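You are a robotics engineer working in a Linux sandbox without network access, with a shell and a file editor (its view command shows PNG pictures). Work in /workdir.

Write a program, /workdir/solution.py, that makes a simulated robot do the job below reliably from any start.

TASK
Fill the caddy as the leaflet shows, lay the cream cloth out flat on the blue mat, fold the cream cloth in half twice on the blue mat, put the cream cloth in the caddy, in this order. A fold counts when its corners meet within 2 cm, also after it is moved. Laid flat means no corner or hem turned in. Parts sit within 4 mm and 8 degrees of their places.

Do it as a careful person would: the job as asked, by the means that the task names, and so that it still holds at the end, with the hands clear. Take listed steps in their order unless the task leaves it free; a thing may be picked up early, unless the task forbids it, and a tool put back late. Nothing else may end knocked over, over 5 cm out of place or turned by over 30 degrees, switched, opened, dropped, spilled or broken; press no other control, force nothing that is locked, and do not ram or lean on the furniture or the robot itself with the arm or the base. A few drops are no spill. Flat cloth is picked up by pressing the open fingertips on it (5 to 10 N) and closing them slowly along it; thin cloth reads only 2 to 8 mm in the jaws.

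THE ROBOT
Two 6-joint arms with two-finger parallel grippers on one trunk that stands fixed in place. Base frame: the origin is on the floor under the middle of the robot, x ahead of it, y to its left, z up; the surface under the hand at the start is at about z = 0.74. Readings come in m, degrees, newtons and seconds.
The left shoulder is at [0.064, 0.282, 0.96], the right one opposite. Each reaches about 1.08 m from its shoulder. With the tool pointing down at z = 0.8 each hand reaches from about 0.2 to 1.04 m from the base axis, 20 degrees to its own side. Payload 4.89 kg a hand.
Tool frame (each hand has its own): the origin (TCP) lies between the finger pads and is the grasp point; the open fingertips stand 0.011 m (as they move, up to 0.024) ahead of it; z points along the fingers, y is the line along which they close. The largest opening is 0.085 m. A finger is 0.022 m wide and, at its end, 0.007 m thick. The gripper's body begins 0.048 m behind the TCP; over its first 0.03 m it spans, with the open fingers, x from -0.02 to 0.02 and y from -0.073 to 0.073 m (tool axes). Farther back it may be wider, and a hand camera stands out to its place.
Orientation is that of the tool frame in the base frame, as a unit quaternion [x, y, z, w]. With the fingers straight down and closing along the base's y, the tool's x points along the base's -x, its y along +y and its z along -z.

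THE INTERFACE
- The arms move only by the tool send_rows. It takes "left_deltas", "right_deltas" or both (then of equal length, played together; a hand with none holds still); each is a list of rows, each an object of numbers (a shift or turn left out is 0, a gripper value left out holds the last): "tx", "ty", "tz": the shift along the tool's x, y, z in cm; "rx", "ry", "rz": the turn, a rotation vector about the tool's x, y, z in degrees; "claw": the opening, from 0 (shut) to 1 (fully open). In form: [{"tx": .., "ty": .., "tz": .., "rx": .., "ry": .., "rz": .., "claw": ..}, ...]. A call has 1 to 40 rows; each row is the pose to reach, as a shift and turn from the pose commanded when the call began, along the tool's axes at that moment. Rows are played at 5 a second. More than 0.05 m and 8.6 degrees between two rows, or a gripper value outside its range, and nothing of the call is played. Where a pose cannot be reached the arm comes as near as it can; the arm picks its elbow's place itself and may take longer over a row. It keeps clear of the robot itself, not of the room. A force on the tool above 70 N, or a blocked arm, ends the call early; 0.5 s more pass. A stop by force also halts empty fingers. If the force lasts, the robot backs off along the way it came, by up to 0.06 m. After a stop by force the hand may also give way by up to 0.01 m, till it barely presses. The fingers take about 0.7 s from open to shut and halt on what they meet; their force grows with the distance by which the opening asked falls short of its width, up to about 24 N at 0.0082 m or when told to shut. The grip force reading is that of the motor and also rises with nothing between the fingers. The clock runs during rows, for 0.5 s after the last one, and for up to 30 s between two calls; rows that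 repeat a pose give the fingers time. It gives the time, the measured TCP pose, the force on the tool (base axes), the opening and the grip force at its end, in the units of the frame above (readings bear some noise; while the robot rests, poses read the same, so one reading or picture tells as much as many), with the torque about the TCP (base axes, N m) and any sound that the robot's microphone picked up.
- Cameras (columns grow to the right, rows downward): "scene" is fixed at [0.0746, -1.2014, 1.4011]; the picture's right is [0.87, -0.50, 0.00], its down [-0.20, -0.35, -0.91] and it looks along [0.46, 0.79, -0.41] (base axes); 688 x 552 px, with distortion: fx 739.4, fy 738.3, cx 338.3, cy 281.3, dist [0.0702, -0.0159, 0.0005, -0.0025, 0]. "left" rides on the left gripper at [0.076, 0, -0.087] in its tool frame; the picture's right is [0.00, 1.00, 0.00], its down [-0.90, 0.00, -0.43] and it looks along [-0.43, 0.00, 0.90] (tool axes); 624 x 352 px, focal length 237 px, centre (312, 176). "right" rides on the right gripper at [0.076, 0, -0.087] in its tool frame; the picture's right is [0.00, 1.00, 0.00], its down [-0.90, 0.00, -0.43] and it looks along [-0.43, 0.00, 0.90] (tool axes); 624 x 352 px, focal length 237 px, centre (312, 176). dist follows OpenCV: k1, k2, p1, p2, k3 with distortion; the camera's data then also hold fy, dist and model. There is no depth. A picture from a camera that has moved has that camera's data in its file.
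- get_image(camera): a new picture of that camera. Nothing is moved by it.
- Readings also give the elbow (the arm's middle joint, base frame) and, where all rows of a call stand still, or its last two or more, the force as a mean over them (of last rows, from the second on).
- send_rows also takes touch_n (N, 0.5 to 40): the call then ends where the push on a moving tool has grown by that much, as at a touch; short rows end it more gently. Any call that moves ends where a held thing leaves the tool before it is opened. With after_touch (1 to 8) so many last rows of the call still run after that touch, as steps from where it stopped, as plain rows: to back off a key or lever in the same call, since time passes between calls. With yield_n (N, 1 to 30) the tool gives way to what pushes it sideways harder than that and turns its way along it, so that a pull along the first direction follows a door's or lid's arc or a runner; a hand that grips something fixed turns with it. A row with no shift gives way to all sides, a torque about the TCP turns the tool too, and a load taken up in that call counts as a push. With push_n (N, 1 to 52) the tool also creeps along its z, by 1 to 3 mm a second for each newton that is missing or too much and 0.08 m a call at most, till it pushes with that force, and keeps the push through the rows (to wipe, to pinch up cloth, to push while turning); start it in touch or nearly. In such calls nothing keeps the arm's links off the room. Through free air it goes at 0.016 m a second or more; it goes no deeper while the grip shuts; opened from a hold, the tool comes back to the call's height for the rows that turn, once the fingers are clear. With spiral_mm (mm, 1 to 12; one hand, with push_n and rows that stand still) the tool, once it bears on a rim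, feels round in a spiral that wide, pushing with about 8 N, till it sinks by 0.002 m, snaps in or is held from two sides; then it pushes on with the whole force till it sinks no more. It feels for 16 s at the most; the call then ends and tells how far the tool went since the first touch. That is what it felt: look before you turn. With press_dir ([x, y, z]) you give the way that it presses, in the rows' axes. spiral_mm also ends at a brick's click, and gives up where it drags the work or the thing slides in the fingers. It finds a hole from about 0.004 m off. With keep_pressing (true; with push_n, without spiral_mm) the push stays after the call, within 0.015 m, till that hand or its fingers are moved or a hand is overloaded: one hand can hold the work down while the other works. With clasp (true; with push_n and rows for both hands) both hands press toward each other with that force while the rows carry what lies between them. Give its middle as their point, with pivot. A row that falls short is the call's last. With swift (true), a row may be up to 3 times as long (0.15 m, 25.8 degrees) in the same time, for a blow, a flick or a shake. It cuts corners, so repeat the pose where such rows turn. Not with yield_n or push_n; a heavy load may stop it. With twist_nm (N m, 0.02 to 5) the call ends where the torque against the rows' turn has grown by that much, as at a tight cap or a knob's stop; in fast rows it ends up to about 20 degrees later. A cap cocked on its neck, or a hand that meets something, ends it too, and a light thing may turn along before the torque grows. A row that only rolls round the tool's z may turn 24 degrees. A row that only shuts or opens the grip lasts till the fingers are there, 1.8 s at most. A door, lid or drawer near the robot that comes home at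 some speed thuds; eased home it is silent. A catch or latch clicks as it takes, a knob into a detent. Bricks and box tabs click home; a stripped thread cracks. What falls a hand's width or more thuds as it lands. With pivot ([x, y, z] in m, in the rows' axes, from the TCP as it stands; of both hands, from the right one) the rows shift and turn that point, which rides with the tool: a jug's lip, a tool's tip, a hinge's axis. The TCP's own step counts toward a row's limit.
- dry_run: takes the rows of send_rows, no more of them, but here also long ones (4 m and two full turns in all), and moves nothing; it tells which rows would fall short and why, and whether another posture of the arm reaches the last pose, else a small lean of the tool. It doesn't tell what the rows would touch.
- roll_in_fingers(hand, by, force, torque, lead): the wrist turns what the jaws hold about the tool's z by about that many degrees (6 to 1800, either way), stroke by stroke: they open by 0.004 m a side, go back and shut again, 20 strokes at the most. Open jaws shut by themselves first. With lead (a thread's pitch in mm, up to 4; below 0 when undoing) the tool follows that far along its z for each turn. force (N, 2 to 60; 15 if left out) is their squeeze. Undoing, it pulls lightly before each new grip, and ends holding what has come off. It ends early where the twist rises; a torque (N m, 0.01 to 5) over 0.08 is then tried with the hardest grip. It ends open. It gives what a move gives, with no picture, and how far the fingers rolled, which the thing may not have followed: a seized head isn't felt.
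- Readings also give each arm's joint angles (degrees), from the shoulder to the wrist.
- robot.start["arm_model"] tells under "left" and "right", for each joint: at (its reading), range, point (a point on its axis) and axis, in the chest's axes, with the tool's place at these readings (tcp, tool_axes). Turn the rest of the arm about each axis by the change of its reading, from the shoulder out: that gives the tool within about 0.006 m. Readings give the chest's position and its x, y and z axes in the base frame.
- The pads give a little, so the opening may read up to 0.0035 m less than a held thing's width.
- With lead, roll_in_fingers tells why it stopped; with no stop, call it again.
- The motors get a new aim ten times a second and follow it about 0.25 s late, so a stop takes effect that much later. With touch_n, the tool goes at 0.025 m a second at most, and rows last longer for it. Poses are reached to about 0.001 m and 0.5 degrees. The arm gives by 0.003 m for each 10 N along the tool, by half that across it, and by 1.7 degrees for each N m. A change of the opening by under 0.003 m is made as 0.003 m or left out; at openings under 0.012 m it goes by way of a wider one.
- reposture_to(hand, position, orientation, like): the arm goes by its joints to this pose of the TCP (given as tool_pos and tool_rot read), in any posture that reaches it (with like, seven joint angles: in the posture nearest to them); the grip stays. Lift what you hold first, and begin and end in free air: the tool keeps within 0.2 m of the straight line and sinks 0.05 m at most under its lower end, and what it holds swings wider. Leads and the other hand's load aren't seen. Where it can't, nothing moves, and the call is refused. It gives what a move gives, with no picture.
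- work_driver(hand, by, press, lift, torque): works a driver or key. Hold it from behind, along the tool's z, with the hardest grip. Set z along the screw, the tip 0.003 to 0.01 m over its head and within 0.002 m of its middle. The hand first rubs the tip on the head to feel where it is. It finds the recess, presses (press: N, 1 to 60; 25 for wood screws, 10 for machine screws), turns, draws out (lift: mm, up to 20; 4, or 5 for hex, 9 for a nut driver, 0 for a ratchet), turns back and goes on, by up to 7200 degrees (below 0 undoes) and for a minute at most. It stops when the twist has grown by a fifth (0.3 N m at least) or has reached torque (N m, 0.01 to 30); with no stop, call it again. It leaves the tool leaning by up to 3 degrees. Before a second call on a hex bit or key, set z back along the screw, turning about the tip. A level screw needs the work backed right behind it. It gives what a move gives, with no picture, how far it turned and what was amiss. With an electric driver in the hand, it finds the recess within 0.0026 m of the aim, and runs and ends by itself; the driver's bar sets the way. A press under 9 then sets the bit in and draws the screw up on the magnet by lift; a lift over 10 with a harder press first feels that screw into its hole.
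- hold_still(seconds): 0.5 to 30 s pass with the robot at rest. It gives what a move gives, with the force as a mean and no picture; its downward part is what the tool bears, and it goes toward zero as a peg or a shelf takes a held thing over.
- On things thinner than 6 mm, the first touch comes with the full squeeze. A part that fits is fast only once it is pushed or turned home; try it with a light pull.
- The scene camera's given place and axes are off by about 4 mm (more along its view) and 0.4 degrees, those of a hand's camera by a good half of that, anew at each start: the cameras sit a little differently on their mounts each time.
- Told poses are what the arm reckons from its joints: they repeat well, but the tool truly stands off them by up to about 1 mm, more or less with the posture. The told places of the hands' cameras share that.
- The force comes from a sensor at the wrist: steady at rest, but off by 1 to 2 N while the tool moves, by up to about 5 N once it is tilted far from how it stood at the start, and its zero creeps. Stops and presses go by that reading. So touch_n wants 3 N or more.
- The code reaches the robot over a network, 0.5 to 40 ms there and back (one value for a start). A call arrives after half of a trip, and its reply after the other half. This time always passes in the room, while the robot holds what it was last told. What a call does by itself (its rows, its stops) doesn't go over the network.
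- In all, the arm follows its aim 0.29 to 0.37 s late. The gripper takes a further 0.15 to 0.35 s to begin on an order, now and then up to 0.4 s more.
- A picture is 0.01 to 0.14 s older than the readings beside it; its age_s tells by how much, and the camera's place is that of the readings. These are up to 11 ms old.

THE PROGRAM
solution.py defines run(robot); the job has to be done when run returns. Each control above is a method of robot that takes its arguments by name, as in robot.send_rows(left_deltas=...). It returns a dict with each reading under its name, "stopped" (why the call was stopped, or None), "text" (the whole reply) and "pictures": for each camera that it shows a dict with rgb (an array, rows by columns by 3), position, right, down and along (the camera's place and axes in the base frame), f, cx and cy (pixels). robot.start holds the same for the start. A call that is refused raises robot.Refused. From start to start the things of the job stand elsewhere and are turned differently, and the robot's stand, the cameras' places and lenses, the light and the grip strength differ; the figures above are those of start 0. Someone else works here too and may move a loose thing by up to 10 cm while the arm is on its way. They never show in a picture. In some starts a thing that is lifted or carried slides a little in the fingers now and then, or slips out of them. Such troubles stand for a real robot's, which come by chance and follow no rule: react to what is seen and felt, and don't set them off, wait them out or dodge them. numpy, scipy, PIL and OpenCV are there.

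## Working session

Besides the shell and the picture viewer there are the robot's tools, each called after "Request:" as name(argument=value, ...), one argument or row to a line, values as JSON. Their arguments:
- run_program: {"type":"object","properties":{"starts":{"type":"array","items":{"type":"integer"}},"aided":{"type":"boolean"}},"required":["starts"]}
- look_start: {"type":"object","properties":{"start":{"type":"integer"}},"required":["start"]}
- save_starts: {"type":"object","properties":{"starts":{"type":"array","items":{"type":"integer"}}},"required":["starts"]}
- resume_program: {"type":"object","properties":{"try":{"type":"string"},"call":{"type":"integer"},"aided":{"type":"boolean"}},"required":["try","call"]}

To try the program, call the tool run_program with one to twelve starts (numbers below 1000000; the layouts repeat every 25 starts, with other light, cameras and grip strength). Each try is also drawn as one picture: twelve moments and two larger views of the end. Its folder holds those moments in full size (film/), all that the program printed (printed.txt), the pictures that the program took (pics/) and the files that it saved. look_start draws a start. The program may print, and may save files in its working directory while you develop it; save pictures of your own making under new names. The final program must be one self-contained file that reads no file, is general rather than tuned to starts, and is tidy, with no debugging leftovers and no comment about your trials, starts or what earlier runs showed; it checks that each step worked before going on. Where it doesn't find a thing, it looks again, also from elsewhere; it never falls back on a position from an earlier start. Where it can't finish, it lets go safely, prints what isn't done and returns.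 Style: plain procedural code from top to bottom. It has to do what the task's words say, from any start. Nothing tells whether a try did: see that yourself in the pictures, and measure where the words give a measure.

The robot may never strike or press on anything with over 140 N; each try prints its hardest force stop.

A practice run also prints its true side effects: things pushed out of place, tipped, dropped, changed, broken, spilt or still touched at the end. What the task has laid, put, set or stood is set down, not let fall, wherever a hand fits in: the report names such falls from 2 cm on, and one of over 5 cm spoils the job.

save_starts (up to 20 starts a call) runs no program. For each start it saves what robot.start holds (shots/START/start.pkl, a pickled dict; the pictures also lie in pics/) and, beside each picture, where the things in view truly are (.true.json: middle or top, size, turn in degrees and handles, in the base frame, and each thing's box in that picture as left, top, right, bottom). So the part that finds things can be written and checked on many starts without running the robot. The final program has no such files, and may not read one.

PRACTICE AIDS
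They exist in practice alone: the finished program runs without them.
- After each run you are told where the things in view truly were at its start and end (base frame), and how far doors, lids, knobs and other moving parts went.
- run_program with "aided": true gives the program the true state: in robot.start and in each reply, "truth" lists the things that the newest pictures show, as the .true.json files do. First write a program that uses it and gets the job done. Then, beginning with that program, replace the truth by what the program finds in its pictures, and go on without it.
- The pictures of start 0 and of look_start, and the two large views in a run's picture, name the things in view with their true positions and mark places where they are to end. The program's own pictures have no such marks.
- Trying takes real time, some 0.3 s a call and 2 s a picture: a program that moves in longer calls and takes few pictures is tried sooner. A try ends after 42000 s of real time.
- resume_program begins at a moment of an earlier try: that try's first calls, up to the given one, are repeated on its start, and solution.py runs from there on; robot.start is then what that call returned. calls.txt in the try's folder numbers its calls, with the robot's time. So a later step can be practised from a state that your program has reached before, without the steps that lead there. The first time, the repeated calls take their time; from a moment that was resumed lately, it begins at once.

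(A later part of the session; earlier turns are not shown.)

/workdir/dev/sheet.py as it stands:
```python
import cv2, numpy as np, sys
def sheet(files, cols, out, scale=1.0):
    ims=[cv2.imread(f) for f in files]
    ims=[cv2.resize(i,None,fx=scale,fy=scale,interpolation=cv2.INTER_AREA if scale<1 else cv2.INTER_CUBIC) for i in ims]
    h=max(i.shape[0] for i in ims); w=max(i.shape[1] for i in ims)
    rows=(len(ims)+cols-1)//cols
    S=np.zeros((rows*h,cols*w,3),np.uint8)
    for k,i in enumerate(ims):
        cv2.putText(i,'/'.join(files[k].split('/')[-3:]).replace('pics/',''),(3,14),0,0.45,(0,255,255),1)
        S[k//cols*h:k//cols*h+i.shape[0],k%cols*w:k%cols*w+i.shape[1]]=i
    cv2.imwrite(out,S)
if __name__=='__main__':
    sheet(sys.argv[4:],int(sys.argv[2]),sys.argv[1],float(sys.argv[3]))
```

Request:
run_program(
  starts=[10,35,60,85,110,135],
  aided=true,
)

```text
start 10: the program ran to its end; ended at 91 s after 37 calls; force stops 0; side effects: none; picture: runs/021_start10/film.png
truly, at the start (base frame, m): blue starch bottle middle [0.935, 0.313, 0.803], turned -83.0 degrees; yellow stain stick middle [0.968, 0.056, 0.786], turned -118.0 degrees; round clothes brush middle [0.963, 0.16, 0.793], turned -173.0 degrees; green lint roll middle [0.853, 0.287, 0.79], turned 57.0 degrees; orange stopper middle [0.831, 0.209, 0.752], turned -70.0 degrees; cream cloth middle [0.591, 0.257, 0.741], its own corners [[0.437, 0.417, 0.719], [0.464, 0.079, 0.741], [0.745, 0.101, 0.746], [0.709, 0.44, 0.741]], 100% lying open; blue mat top [0.675, -0.105, 0.744], turned -90.0 degrees; caddy top [0.623, -0.475, 0.744], turned -90.0 degrees; caddy middle [0.66, -0.475, 0.772], turned -90.0 degrees
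truly, at the end (base frame, m): blue starch bottle middle [0.935, 0.313, 0.803], turned -83.0 degrees; yellow stain stick middle [0.968, 0.056, 0.786], turned -118.0 degrees; round clothes brush middle [0.963, 0.16, 0.793], turned -173.0 degrees; green lint roll middle [0.853, 0.287, 0.79], turned 57.0 degrees; orange stopper middle [0.831, 0.209, 0.752], turned -70.0 degrees; cream cloth middle [0.604, -0.153, 0.748], its own corners [[0.533, -0.234, 0.745], [0.545, -0.238, 0.748], [0.541, -0.238, 0.747], [0.543, -0.237, 0.746]], 27% lying open; blue mat top [0.675, -0.105, 0.744], turned -90.0 degrees; caddy top [0.623, -0.475, 0.744], turned -90.0 degrees; caddy middle [0.66, -0.475, 0.772], turned -90.0 degrees; leaflet middle [1.0, -0.237, 0.873], turned -109.0 degrees

start 35: the program ran to its end; ended at 76 s after 35 calls; force stops 0; side effects: none; picture: runs/021_start35/film.png
truly, at the start (base frame, m): blue starch bottle middle [0.935, 0.313, 0.803], turned -83.0 degrees; yellow stain stick middle [0.968, 0.056, 0.786], turned -118.0 degrees; round clothes brush middle [0.963, 0.159, 0.793], turned -173.0 degrees; green lint roll middle [0.853, 0.287, 0.79], turned 57.0 degrees; orange stopper middle [0.831, 0.208, 0.752], turned -70.0 degrees; cream cloth middle [0.591, 0.257, 0.741], its own corners [[0.437, 0.417, 0.719], [0.464, 0.078, 0.741], [0.745, 0.101, 0.746], [0.709, 0.44, 0.741]], 100% lying open; blue mat top [0.675, -0.105, 0.744], turned -90.0 degrees; caddy top [0.623, -0.475, 0.744], turned -90.0 degrees; caddy middle [0.66, -0.475, 0.772], turned -90.0 degrees; leaflet middle [1.0, -0.237, 0.873], turned -109.0 degrees
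truly, at the end (base frame, m): blue starch bottle middle [0.935, 0.313, 0.803], turned -83.0 degrees; yellow stain stick middle [0.968, 0.056, 0.786], turned -118.0 degrees; round clothes brush middle [0.963, 0.159, 0.793], turned -173.0 degrees; green lint roll middle [0.853, 0.287, 0.79], turned 57.0 degrees; orange stopper middle [0.831, 0.208, 0.752], turned -70.0 degrees; cream cloth middle [0.62, -0.38, 0.761], its own corners [[0.542, -0.24, 0.746], [0.514, -0.528, 0.751], [0.659, -0.417, 0.747], [0.633, -0.237, 0.754]], 48% lying open; blue mat top [0.675, -0.105, 0.744], turned -90.0 degrees; caddy top [0.623, -0.475, 0.744], turned -90.0 degrees; caddy middle [0.66, -0.475, 0.772], turned -90.0 degrees; leaflet middle [1.0, -0.237, 0.873], turned -109.0 degrees

start 60: the program ran to its end; ended at 99 s after 39 calls; force stops 0; side effects: none; picture: runs/021_start60/film.png
truly, at the start (base frame, m): blue starch bottle middle [0.935, 0.313, 0.803], turned -83.0 degrees; yellow stain stick middle [0.968, 0.056, 0.786], turned -118.0 degrees; round clothes brush middle [0.963, 0.159, 0.793], turned -173.0 degrees; green lint roll middle [0.853, 0.287, 0.79], turned 57.0 degrees; orange stopper middle [0.831, 0.208, 0.752], turned -70.0 degrees; cream cloth middle [0.591, 0.257, 0.741], its own corners [[0.437, 0.417, 0.719], [0.464, 0.078, 0.741], [0.745, 0.101, 0.746], [0.709, 0.44, 0.741]], 100% lying open; blue mat top [0.675, -0.105, 0.744], turned -90.0 degrees; caddy top [0.623, -0.475, 0.744], turned -90.0 degrees
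truly, at the end (base frame, m): blue starch bottle middle [0.935, 0.313, 0.803], turned -83.0 degrees; yellow stain stick middle [0.968, 0.056, 0.786], turned -118.0 degrees; round clothes brush middle [0.963, 0.159, 0.793], turned -173.0 degrees; green lint roll middle [0.853, 0.287, 0.79], turned 57.0 degrees; orange stopper middle [0.831, 0.208, 0.752], turned -70.0 degrees; cream cloth middle [0.646, -0.407, 0.759], its own corners [[0.553, -0.271, 0.745], [0.58, -0.512, 0.749], [0.73, -0.406, 0.749], [0.671, -0.289, 0.759]], 48% lying open; blue mat top [0.675, -0.105, 0.744], turned -90.0 degrees; caddy top [0.623, -0.475, 0.744], turned -90.0 degrees; caddy middle [0.66, -0.475, 0.772], turned -90.0 degrees; leaflet middle [1.0, -0.237, 0.873], turned -109.0 degrees

start 85: the program ran to its end; ended at 86 s after 38 calls; force stops 0; side effects: none; picture: runs/021_start85/film.png
truly, at the start (base frame, m): blue starch bottle middle [0.935, 0.313, 0.803], turned -83.0 degrees; yellow stain stick middle [0.968, 0.056, 0.786], turned -118.0 degrees; round clothes brush middle [0.963, 0.159, 0.793], turned -173.0 degrees; green lint roll middle [0.853, 0.287, 0.79], turned 57.0 degrees; orange stopper middle [0.831, 0.208, 0.752], turned -70.0 degrees; cream cloth middle [0.591, 0.257, 0.741], its own corners [[0.437, 0.417, 0.719], [0.464, 0.078, 0.741], [0.745, 0.101, 0.746], [0.709, 0.44, 0.741]], 100% lying open; blue mat top [0.675, -0.105, 0.744], turned -90.0 degrees; caddy top [0.623, -0.475, 0.744], turned -90.0 degrees
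truly, at the end (base frame, m): blue starch bottle middle [0.935, 0.313, 0.803], turned -83.0 degrees; yellow stain stick middle [0.968, 0.056, 0.786], turned -118.0 degrees; round clothes brush middle [0.963, 0.159, 0.793], turned -173.0 degrees; green lint roll middle [0.853, 0.287, 0.79], turned 57.0 degrees; orange stopper middle [0.831, 0.208, 0.752], turned -70.0 degrees; cream cloth middle [0.609, -0.124, 0.75], its own corners [[0.544, 0.025, 0.746], [0.531, -0.255, 0.745], [0.545, -0.271, 0.745], [0.557, 0.029, 0.745]], 44% lying open; blue mat top [0.675, -0.105, 0.744], turned -90.0 degrees; caddy top [0.623, -0.475, 0.744], turned -90.0 degrees; caddy middle [0.66, -0.475, 0.772], turned -90.0 degrees; leaflet middle [1.0, -0.237, 0.873], turned -109.0 degrees

start 110: the program ran to its end; ended at 81 s after 35 calls; force stops 0; side effects: none; picture: runs/021_start110/film.png
truly, at the start (base frame, m): blue starch bottle middle [0.935, 0.313, 0.803], turned -83.0 degrees; yellow stain stick middle [0.968, 0.056, 0.786], turned -118.0 degrees; round clothes brush middle [0.963, 0.159, 0.793], turned -173.0 degrees; green lint roll middle [0.853, 0.287, 0.79], turned 57.0 degrees; orange stopper middle [0.831, 0.208, 0.752], turned -70.0 degrees; cream cloth middle [0.591, 0.257, 0.741], its own corners [[0.437, 0.417, 0.719], [0.464, 0.078, 0.741], [0.745, 0.101, 0.746], [0.709, 0.44, 0.741]], 100% lying open; blue mat top [0.675, -0.105, 0.744], turned -90.0 degrees; caddy top [0.623, -0.475, 0.744], turned -90.0 degrees; caddy middle [0.66, -0.475, 0.772], turned -90.0 degrees; leaflet middle [1.0, -0.237, 0.873], turned -109.0 degrees
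truly, at the end (base frame, m): blue starch bottle middle [0.935, 0.313, 0.803], turned -83.0 degrees; yellow stain stick middle [0.968, 0.056, 0.786], turned -118.0 degrees; round clothes brush middle [0.963, 0.159, 0.793], turned -173.0 degrees; green lint roll middle [0.853, 0.287, 0.79], turned 57.0 degrees; orange stopper middle [0.831, 0.208, 0.752], turned -70.0 degrees; cream cloth middle [0.626, -0.161, 0.751], its own corners [[0.537, -0.233, 0.745], [0.544, -0.231, 0.746], [0.607, -0.269, 0.745], [0.65, -0.241, 0.745]], 30% lying open; blue mat top [0.675, -0.105, 0.744], turned -90.0 degrees; caddy top [0.679, -0.646, 0.744], turned -63.0 degrees; caddy middle [0.712, -0.629, 0.772], turned -63.0 degrees; leaflet middle [1.0, -0.237, 0.873], turned -109.0 degrees

start 135: the program ran to its end; ended at 105 s after 40 calls; force stops 0; side effects: none; picture: runs/021_start135/film.png
truly, at the start (base frame, m): blue starch bottle middle [0.935, 0.313, 0.803], turned -83.0 degrees; yellow stain stick middle [0.968, 0.056, 0.786], turned -118.0 degrees; round clothes brush middle [0.963, 0.16, 0.793], turned -173.0 degrees; green lint roll middle [0.853, 0.287, 0.79], turned 57.0 degrees; orange stopper middle [0.831, 0.209, 0.752], turned -70.0 degrees; cream cloth middle [0.591, 0.257, 0.741], its own corners [[0.437, 0.417, 0.719], [0.464, 0.079, 0.741], [0.745, 0.101, 0.746], [0.709, 0.44, 0.741]], 100% lying open; blue mat top [0.675, -0.105, 0.744], turned -90.0 degrees; caddy top [0.623, -0.475, 0.744], turned -90.0 degrees; caddy middle [0.66, -0.475, 0.772], turned -90.0 degrees; leaflet middle [1.0, -0.237, 0.873], turned -109.0 degrees
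truly, at the end (base frame, m): blue starch bottle middle [0.935, 0.313, 0.803], turned -83.0 degrees; yellow stain stick middle [0.968, 0.056, 0.786], turned -118.0 degrees; round clothes brush middle [0.963, 0.16, 0.793], turned -173.0 degrees; green lint roll middle [0.853, 0.287, 0.79], turned 57.0 degrees; orange stopper middle [0.831, 0.209, 0.752], turned -70.0 degrees; cream cloth middle [0.608, -0.434, 0.76], its own corners [[0.557, -0.306, 0.761], [0.554, -0.505, 0.746], [0.647, -0.349, 0.764], [0.654, -0.34, 0.784]], 28% lying open; blue mat top [0.675, -0.105, 0.744], turned -90.0 degrees; caddy top [0.623, -0.475, 0.744], turned -90.0 degrees; caddy middle [0.66, -0.475, 0.772], turned -90.0 degrees; leaflet middle [1.0, -0.237, 0.873], turned -109.0 degrees
```

```bash
cd /workdir; n=$(ls runs | tail -1 | cut -c1-3); for s in 10 35 60 85 110 135; do echo == $s; tail -n +5 runs/${n}_start$s/log.txt | grep -v -E "^     l|^\[\]|stop=None" | cut -c1-190; done; python3 dev/sheet.py view/a.png 4 0.7 $(for s in 10 35 60 85 110 135; do ls runs/${n}_start$s/pics/*left.png | tail -1;  ls runs/${n}_start$s/pics/*right.png | tail -3; done)
```

```text
== 10
    closed 21.3 l: w0.0024 g6.7 z0.7652 Fz6.3 r: w0.0024 g3.9 z0.7656 Fz8.6 
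    again 24.4 l: w0.002 g31.9 z0.7653 Fz2.2 r: w0.002 g31.7 z0.7659 Fz0.8 
   CLOTH  [[0.537, 0.072, 0.745], [0.535, -0.269, 0.745], [0.536, -0.276, 0.745], [0.542, 0.064, 0.745]] 0.53 0.757
edges 0.5250000000000001 0.6680000000000001 -0.10225000000000001 -0.10599999999999982
    closed 50.3 l: w0.002 g8.0 z0.7691 Fz7.7 r: w0.0016 g31.6 z0.7718 Fz7.0 
    again 53.2 l: w0.0016 g31.9 z0.7694 Fz0.7 r: w0.0016 g31.5 z0.7718 Fz7.4 
[[-1.0, -9.0], [4.0, 16.0], [2.0, 14.0], [-4.0, -12.0]]
   hang [ 0.54  -0.299  0.756] [[-7, 23, 0], [5, -16, 2], [2, -16, -2], [-2, 8, -1]] spread 40 open 0.09 top 0.929
   laid [ 0.541 -0.238  0.746] [[-8, 3, -1], [4, -1, 2], [2, -4, 1], [2, 1, 0]] spread 13 open 0.26 top 0.769
   CLOTH  [[0.533, -0.234, 0.745], [0.545, -0.238, 0.748], [0.542, -0.241, 0.747], [0.543, -0.237, 0.746]] 0.27 0.771
   fold2 [ 0.541 -0.238  0.746] [[-8, 3, -1], [4, -1, 2], [1, -4, 1], [2, 1, 0]] spread 13 open 0.27 top 0.771
    edge 76.2 l: w0.0848 g0.1 z0.9998 Fz0.0 r: w0.0 g0.7 z0.7707 Fz6.8 
    again 79.3 l: w0.0848 g0.1 z0.9997 Fz0.3 r: w0.0 g25.3 z0.7711 Fz2.1 
   edge [ 0.54  -0.236  0.747] [[-7, 2, -2], [4, -1, 1], [1, -2, 1], [3, -1, -1]] spread 11 open 0.27 top 0.766
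   laid [ 0.541 -0.237  0.746] [[-8, 3, -1], [4, -1, 2], [0, -1, 1], [2, 0, 0]] spread 13 open 0.27 top 0.766
   end [ 0.541 -0.237  0.746] [[-8, 3, -1], [4, -1, 2], [0, -1, 1], [2, 0, 0]] spread 13 open 0.27 top 0.766
== 35
    closed 17.5 l: w0.002 g33.7 z0.7649 Fz6.9 r: w0.002 g33.4 z0.7653 Fz6.3 
   CLOTH  [[0.537, 0.069, 0.745], [0.539, -0.273, 0.745], [0.557, -0.285, 0.745], [0.539, 0.056, 0.745]] 0.52 0.769
edges 0.5370000000000001 0.6780000000000002 -0.10825 -0.10749999999999982
    closed 40.1 l: w0.0016 g33.4 z0.7703 Fz7.5 r: w0.0016 g33.6 z0.7714 Fz7.0 
[[-5.0, -19.0], [-8.0, 21.0], [-7.0, 12.0], [5.0, -10.0]]
   hang [ 0.6   -0.259  0.752] [[-45, -21, -7], [-72, -25, 19], [83, 24, -7], [33, 23, -7]] spread 164 open 0.13 top 0.924
   laid [ 0.596 -0.237  0.745] [[-53, -6, 0], [-77, 22, 0], [94, -18, 0], [36, 2, 0]] spread 175 open 0.36 top 0.787
   CLOTH  [[0.543, -0.243, 0.745], [0.519, -0.215, 0.745], [0.691, -0.256, 0.745], [0.632, -0.235, 0.745]] 0.37 0.781
   fold2 [ 0.596 -0.237  0.745] [[-53, -6, 0], [-77, 22, 0], [95, -19, 0], [36, 2, 0]] spread 176 open 0.37 top 0.781
    edge 62.4 l: w0.0852 g0.0 z0.9996 Fz-0.1 r: w0.0024 g7.2 z0.7708 Fz8.7 
    again 65.0 l: w0.0852 g0.1 z0.9996 Fz-0.3 r: w0.0016 g34.1 z0.7738 Fz7.9 
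   edge [ 0.596 -0.24   0.745] [[-53, -3, 0], [-83, 31, 0], [100, -33, 0], [37, 6, 0]] spread 193 open 0.39 top 0.77
   laid [ 0.587 -0.355  0.749] [[-45, 115, -3], [-73, -171, 2], [72, -62, -2], [46, 118, 4]] spread 312 open 0.47 top 0.791
   end [ 0.587 -0.356  0.75 ] [[-45, 116, -3], [-73, -172, 2], [72, -61, -2], [46, 119, 5]] spread 314 open 0.48 top 0.79
== 60
    closed 18.8 l: w0.0021 g10.8 z0.7648 Fz6.7 r: w0.0021 g28.1 z0.7654 Fz7.7 
    again 21.6 l: w0.0021 g27.9 z0.7649 Fz2.1 r: w0.0021 g27.4 z0.7654 Fz7.5 
   CLOTH  [[0.535, 0.07, 0.745], [0.535, -0.271, 0.745], [0.536, -0.279, 0.745], [0.538, 0.062, 0.745]] 0.53 0.758
edges 0.5250000000000001 0.6680000000000001 -0.10450000000000001 -0.10349999999999981
    closed 47.7 l: w0.0032 g2.9 z0.769 Fz6.0 r: w0.0067 g4.0 z0.7717 Fz9.3 
    again 50.5 l: w0.0017 g27.8 z0.7695 Fz0.3 r: w0.0021 g27.9 z0.772 Fz1.1 
[[6.0, -15.0], [13.0, 13.0], [26.0, 4.0], [18.0, -3.0]]
   hang [ 0.617 -0.286  0.753] [[-51, 18, 6], [-51, -36, 8], [48, -22, -8], [56, 39, -8]] spread 131 open 0.14 top 0.931
   laid [ 0.63  -0.228  0.746] [[-56, 7, -1], [-66, -8, -1], [76, -34, 1], [46, 33, -1]] spread 144 open 0.27 top 0.784
   CLOTH  [[0.574, -0.221, 0.745], [0.563, -0.237, 0.745], [0.705, -0.263, 0.746], [0.676, -0.195, 0.745]] 0.29 0.785
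   fold2 [ 0.63  -0.229  0.745] [[-56, 8, 0], [-67, -8, 0], [75, -34, 1], [46, 34, 0]] spread 144 open 0.29 top 0.785
    edge 74.1 l: w0.0848 g0.0 z1.0001 Fz-0.2 r: w0.0067 g12.3 z0.7715 Fz9.6 
    again 81.7 l: w0.0848 g0.1 z1.0 Fz-0.4 r: w0.0053 g3.8 z0.7732 Fz2.3 
    again 88.3 l: w0.0848 g0.1 z1.0 Fz-0.4 r: w0.0023 g2.6 z0.7729 Fz0.9 
   edge [ 0.636 -0.227  0.746] [[-62, 6, -1], [-49, -3, -1], [69, -36, 1], [40, 32, -1]] spread 137 open 0.27 top 0.787
   laid [ 0.634 -0.368  0.75 ] [[-80, 97, -5], [-53, -142, -2], [97, -36, -1], [38, 80, 9]] spread 240 open 0.47 top 0.787
   end [ 0.634 -0.37   0.75 ] [[-80, 98, -5], [-53, -143, -1], [97, -37, -1], [38, 81, 9]] spread 242 open 0.48 top 0.787
== 85
    closed 22.1 l: w0.0019 g13.7 z0.7649 Fz6.2 r: w0.0015 g36.9 z0.7653 Fz7.0 
    again 29.1 l: w0.0019 g8.5 z0.765 Fz1.9 r: w0.0015 g36.7 z0.7653 Fz7.1 
   CLOTH  [[0.536, 0.068, 0.745], [0.539, -0.273, 0.745], [0.556, -0.286, 0.745], [0.537, 0.055, 0.745]] 0.52 0.768
edges 0.5359 0.6740000000000002 -0.109 -0.10899999999999982
    closed 54.3 l: w0.0019 g36.9 z0.7696 Fz7.0 r: w0.0019 g8.2 z0.7712 Fz5.6 
    again 57.4 l: w0.0019 g37.0 z0.7696 Fz7.2 r: w0.0015 g37.0 z0.7715 Fz-0.5 
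    second 59.0 l: w0.0161 g0.1 z0.7703 Fz1.6 r: w0.0015 g36.6 z0.7716 Fz-0.4 
['left hand out of reach, approached as far as the arm can: row 5 (row 5: the arm would meet the other arm; short by 0.003 m and 0.0 degrees)']
    again 61.6 l: w0.0015 g37.0 z0.7701 Fz0.6 r: w0.0015 g37.2 z0.7716 Fz-0.6 
[[-7.0, -20.0], [-9.0, 23.0], [-11.0, 15.0], [2.0, -8.0]]
   hang [ 0.536 -0.107  0.745] [[-7, 154, 0], [-6, -143, 0], [9, -164, 0], [3, 154, 0]] spread 318 open 0.46 top 0.776
['left hand out of reach, approached as far as the arm can: row 1 (row 1: the arm would meet the other arm; short by 0.012 m and 0.0 degrees)']
   laid [ 0.544 -0.117  0.745] [[1, 142, 1], [-14, -133, 0], [1, -154, 0], [13, 146, 0]] spread 300 open 0.43 top 0.796
['left hand out of reach, approached as far as the arm can: row 3 (row 3: the arm would meet the other arm; short by 0.015 m and 0.0 degrees)']
   CLOTH  [[0.544, 0.025, 0.746], [0.53, -0.25, 0.745], [0.545, -0.271, 0.745], [0.557, 0.029, 0.745]] 0.44 0.789
   fold2 [ 0.544 -0.117  0.745] [[0, 142, 1], [-14, -133, 0], [1, -154, 0], [13, 146, 0]] spread 300 open 0.44 top 0.789
    edge 75.8 l: w0.0853 g0.0 z1.0009 Fz-0.4 r: w0.0 g29.8 z0.7693 Fz8.6 
   edge [ 0.544 -0.118  0.745] [[0, 143, 1], [-12, -136, 0], [1, -153, 0], [13, 147, 0]] spread 300 open 0.44 top 0.788
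   laid [ 0.544 -0.118  0.745] [[0, 143, 1], [-13, -137, 0], [1, -153, 0], [13, 147, 0]] spread 300 open 0.44 top 0.788
   end [ 0.544 -0.118  0.745] [[0, 143, 1], [-13, -137, 0], [1, -153, 0], [13, 147, 0]] spread 300 open 0.44 top 0.788
== 110
    closed 15.8 l: w0.002 g42.2 z0.7654 Fz6.6 r: w0.0017 g41.6 z0.7652 Fz6.1 
   CLOTH  [[0.535, 0.071, 0.745], [0.536, -0.271, 0.745], [0.541, -0.281, 0.745], [0.537, 0.061, 0.745]] 0.53 0.758
edges 0.5290000000000001 0.6710000000000003 -0.10500000000000001 -0.10449999999999982
    closed 43.3 l: w0.002 g11.0 z0.7695 Fz9.9 r: w0.002 g41.4 z0.7715 Fz11.4 
    again 46.4 l: w0.0017 g41.8 z0.7696 Fz2.4 r: w0.002 g41.6 z0.7715 Fz11.3 
[[6.0, -16.0], [8.0, 14.0], [8.0, 17.0], [5.0, -14.0]]
   hang [ 0.582 -0.286  0.752] [[-37, -4, 0], [-37, -45, 15], [6, 5, -7], [68, 42, -7]] spread 138 open 0.12 top 0.926
   laid [ 0.584 -0.244  0.745] [[-47, 11, 0], [-39, 10, 0], [21, -22, 0], [66, 3, 0]] spread 113 open 0.28 top 0.775
   CLOTH  [[0.537, -0.233, 0.745], [0.545, -0.234, 0.745], [0.605, -0.266, 0.745], [0.65, -0.241, 0.745]] 0.29 0.775
   fold2 [ 0.584 -0.244  0.745] [[-47, 11, 0], [-39, 10, 0], [21, -22, 0], [66, 3, 0]] spread 113 open 0.29 top 0.775
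    edge 70.9 l: w0.0853 g0.2 z0.9999 Fz0.3 r: w0.0 g33.9 z0.7697 Fz7.5 
   edge [ 0.585 -0.243  0.745] [[-48, 10, 0], [-39, 13, 1], [22, -26, 0], [65, 2, 0]] spread 113 open 0.3 top 0.775
   laid [ 0.584 -0.244  0.745] [[-47, 11, 0], [-40, 13, 1], [22, -25, 0], [66, 3, 0]] spread 113 open 0.3 top 0.775
['stopped in row 3 (right hand): the held thing left the tool; the commanded pose is now the measured one']
   end [ 0.584 -0.244  0.745] [[-47, 11, 0], [-40, 13, 1], [22, -25, 0], [66, 3, 0]] spread 113 open 0.3 top 0.775
== 135
    closed 21.4 l: w0.0025 g6.6 z0.7652 Fz6.8 r: w0.0025 g5.8 z0.7645 Fz6.8 
    again 28.5 l: w0.002 g38.2 z0.7653 Fz2.5 r: w0.002 g8.3 z0.7648 Fz1.1 
   CLOTH  [[0.536, 0.068, 0.745], [0.539, -0.273, 0.745], [0.558, -0.287, 0.745], [0.537, 0.054, 0.745]] 0.52 0.769
edges 0.5330000000000001 0.6740000000000002 -0.1095 -0.10849999999999982
    closed 52.0 l: w0.0011 g36.5 z0.7694 Fz8.0 r: w0.0025 g37.9 z0.7713 Fz7.4 
    second 59.6 l: w0.002 g6.1 z0.7693 Fz3.6 r: w0.002 g37.9 z0.7713 Fz7.7 
    again 62.2 l: w0.0017 g37.5 z0.7694 Fz2.5 r: w0.002 g38.0 z0.7713 Fz7.4 
[[-9.0, -21.0], [4.0, 23.0], [18.0, 9.0], [10.0, -1.0]]
   hang [ 0.568 -0.193  0.759] [[-29, 13, 2], [-32, -26, 24], [28, 2, -14], [33, 12, -14]] spread 85 open 0.09 top 0.931
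['left hand out of reach, approached as far as the arm can: row 15 (row 15: the arm would meet the other arm; short by 0.012 m and 0.0 degrees)']
   laid [ 0.564 -0.214  0.754] [[-31, 3, -1], [-30, -31, 20], [29, 9, -9], [32, 19, -9]] spread 85 open 0.1 top 0.922
['left hand out of reach, approached as far as the arm can: row 4 (row 4: the arm would meet the other arm; short by 0.013 m and 0.0 degrees)']
   CLOTH  [[0.533, -0.221, 0.745], [0.544, -0.245, 0.745], [0.594, -0.205, 0.745], [0.597, -0.196, 0.745]] 0.17 0.833
   fold2 [ 0.567 -0.217  0.745] [[-34, -4, 0], [-23, -28, 0], [27, 12, 0], [30, 21, 0]] spread 72 open 0.17 top 0.833
    edge 83.7 l: w0.0851 g0.0 z1.0 Fz-0.3 r: w0.002 g14.7 z0.7726 Fz9.4 
    again 91.7 l: w0.0851 g0.1 z0.9999 Fz-0.2 r: w0.002 g4.9 z0.7741 Fz0.6 
    again 94.5 l: w0.0851 g0.0 z0.9999 Fz-0.3 r: w0.0017 g37.6 z0.774 Fz0.5 
   edge [ 0.568 -0.215  0.745] [[-34, 0, 0], [-24, -31, 0], [26, 10, 0], [31, 22, -1]] spread 76 open 0.15 top 0.833
   laid [ 0.603 -0.374  0.764] [[-46, 69, -2], [-49, -129, -18], [44, 25, 0], [51, 35, 19]] spread 198 open 0.27 top 0.792
   end [ 0.603 -0.375  0.764] [[-46, 69, -3], [-49, -130, -18], [44, 26, 0], [51, 35, 20]] spread 199 open 0.28 top 0.791
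```

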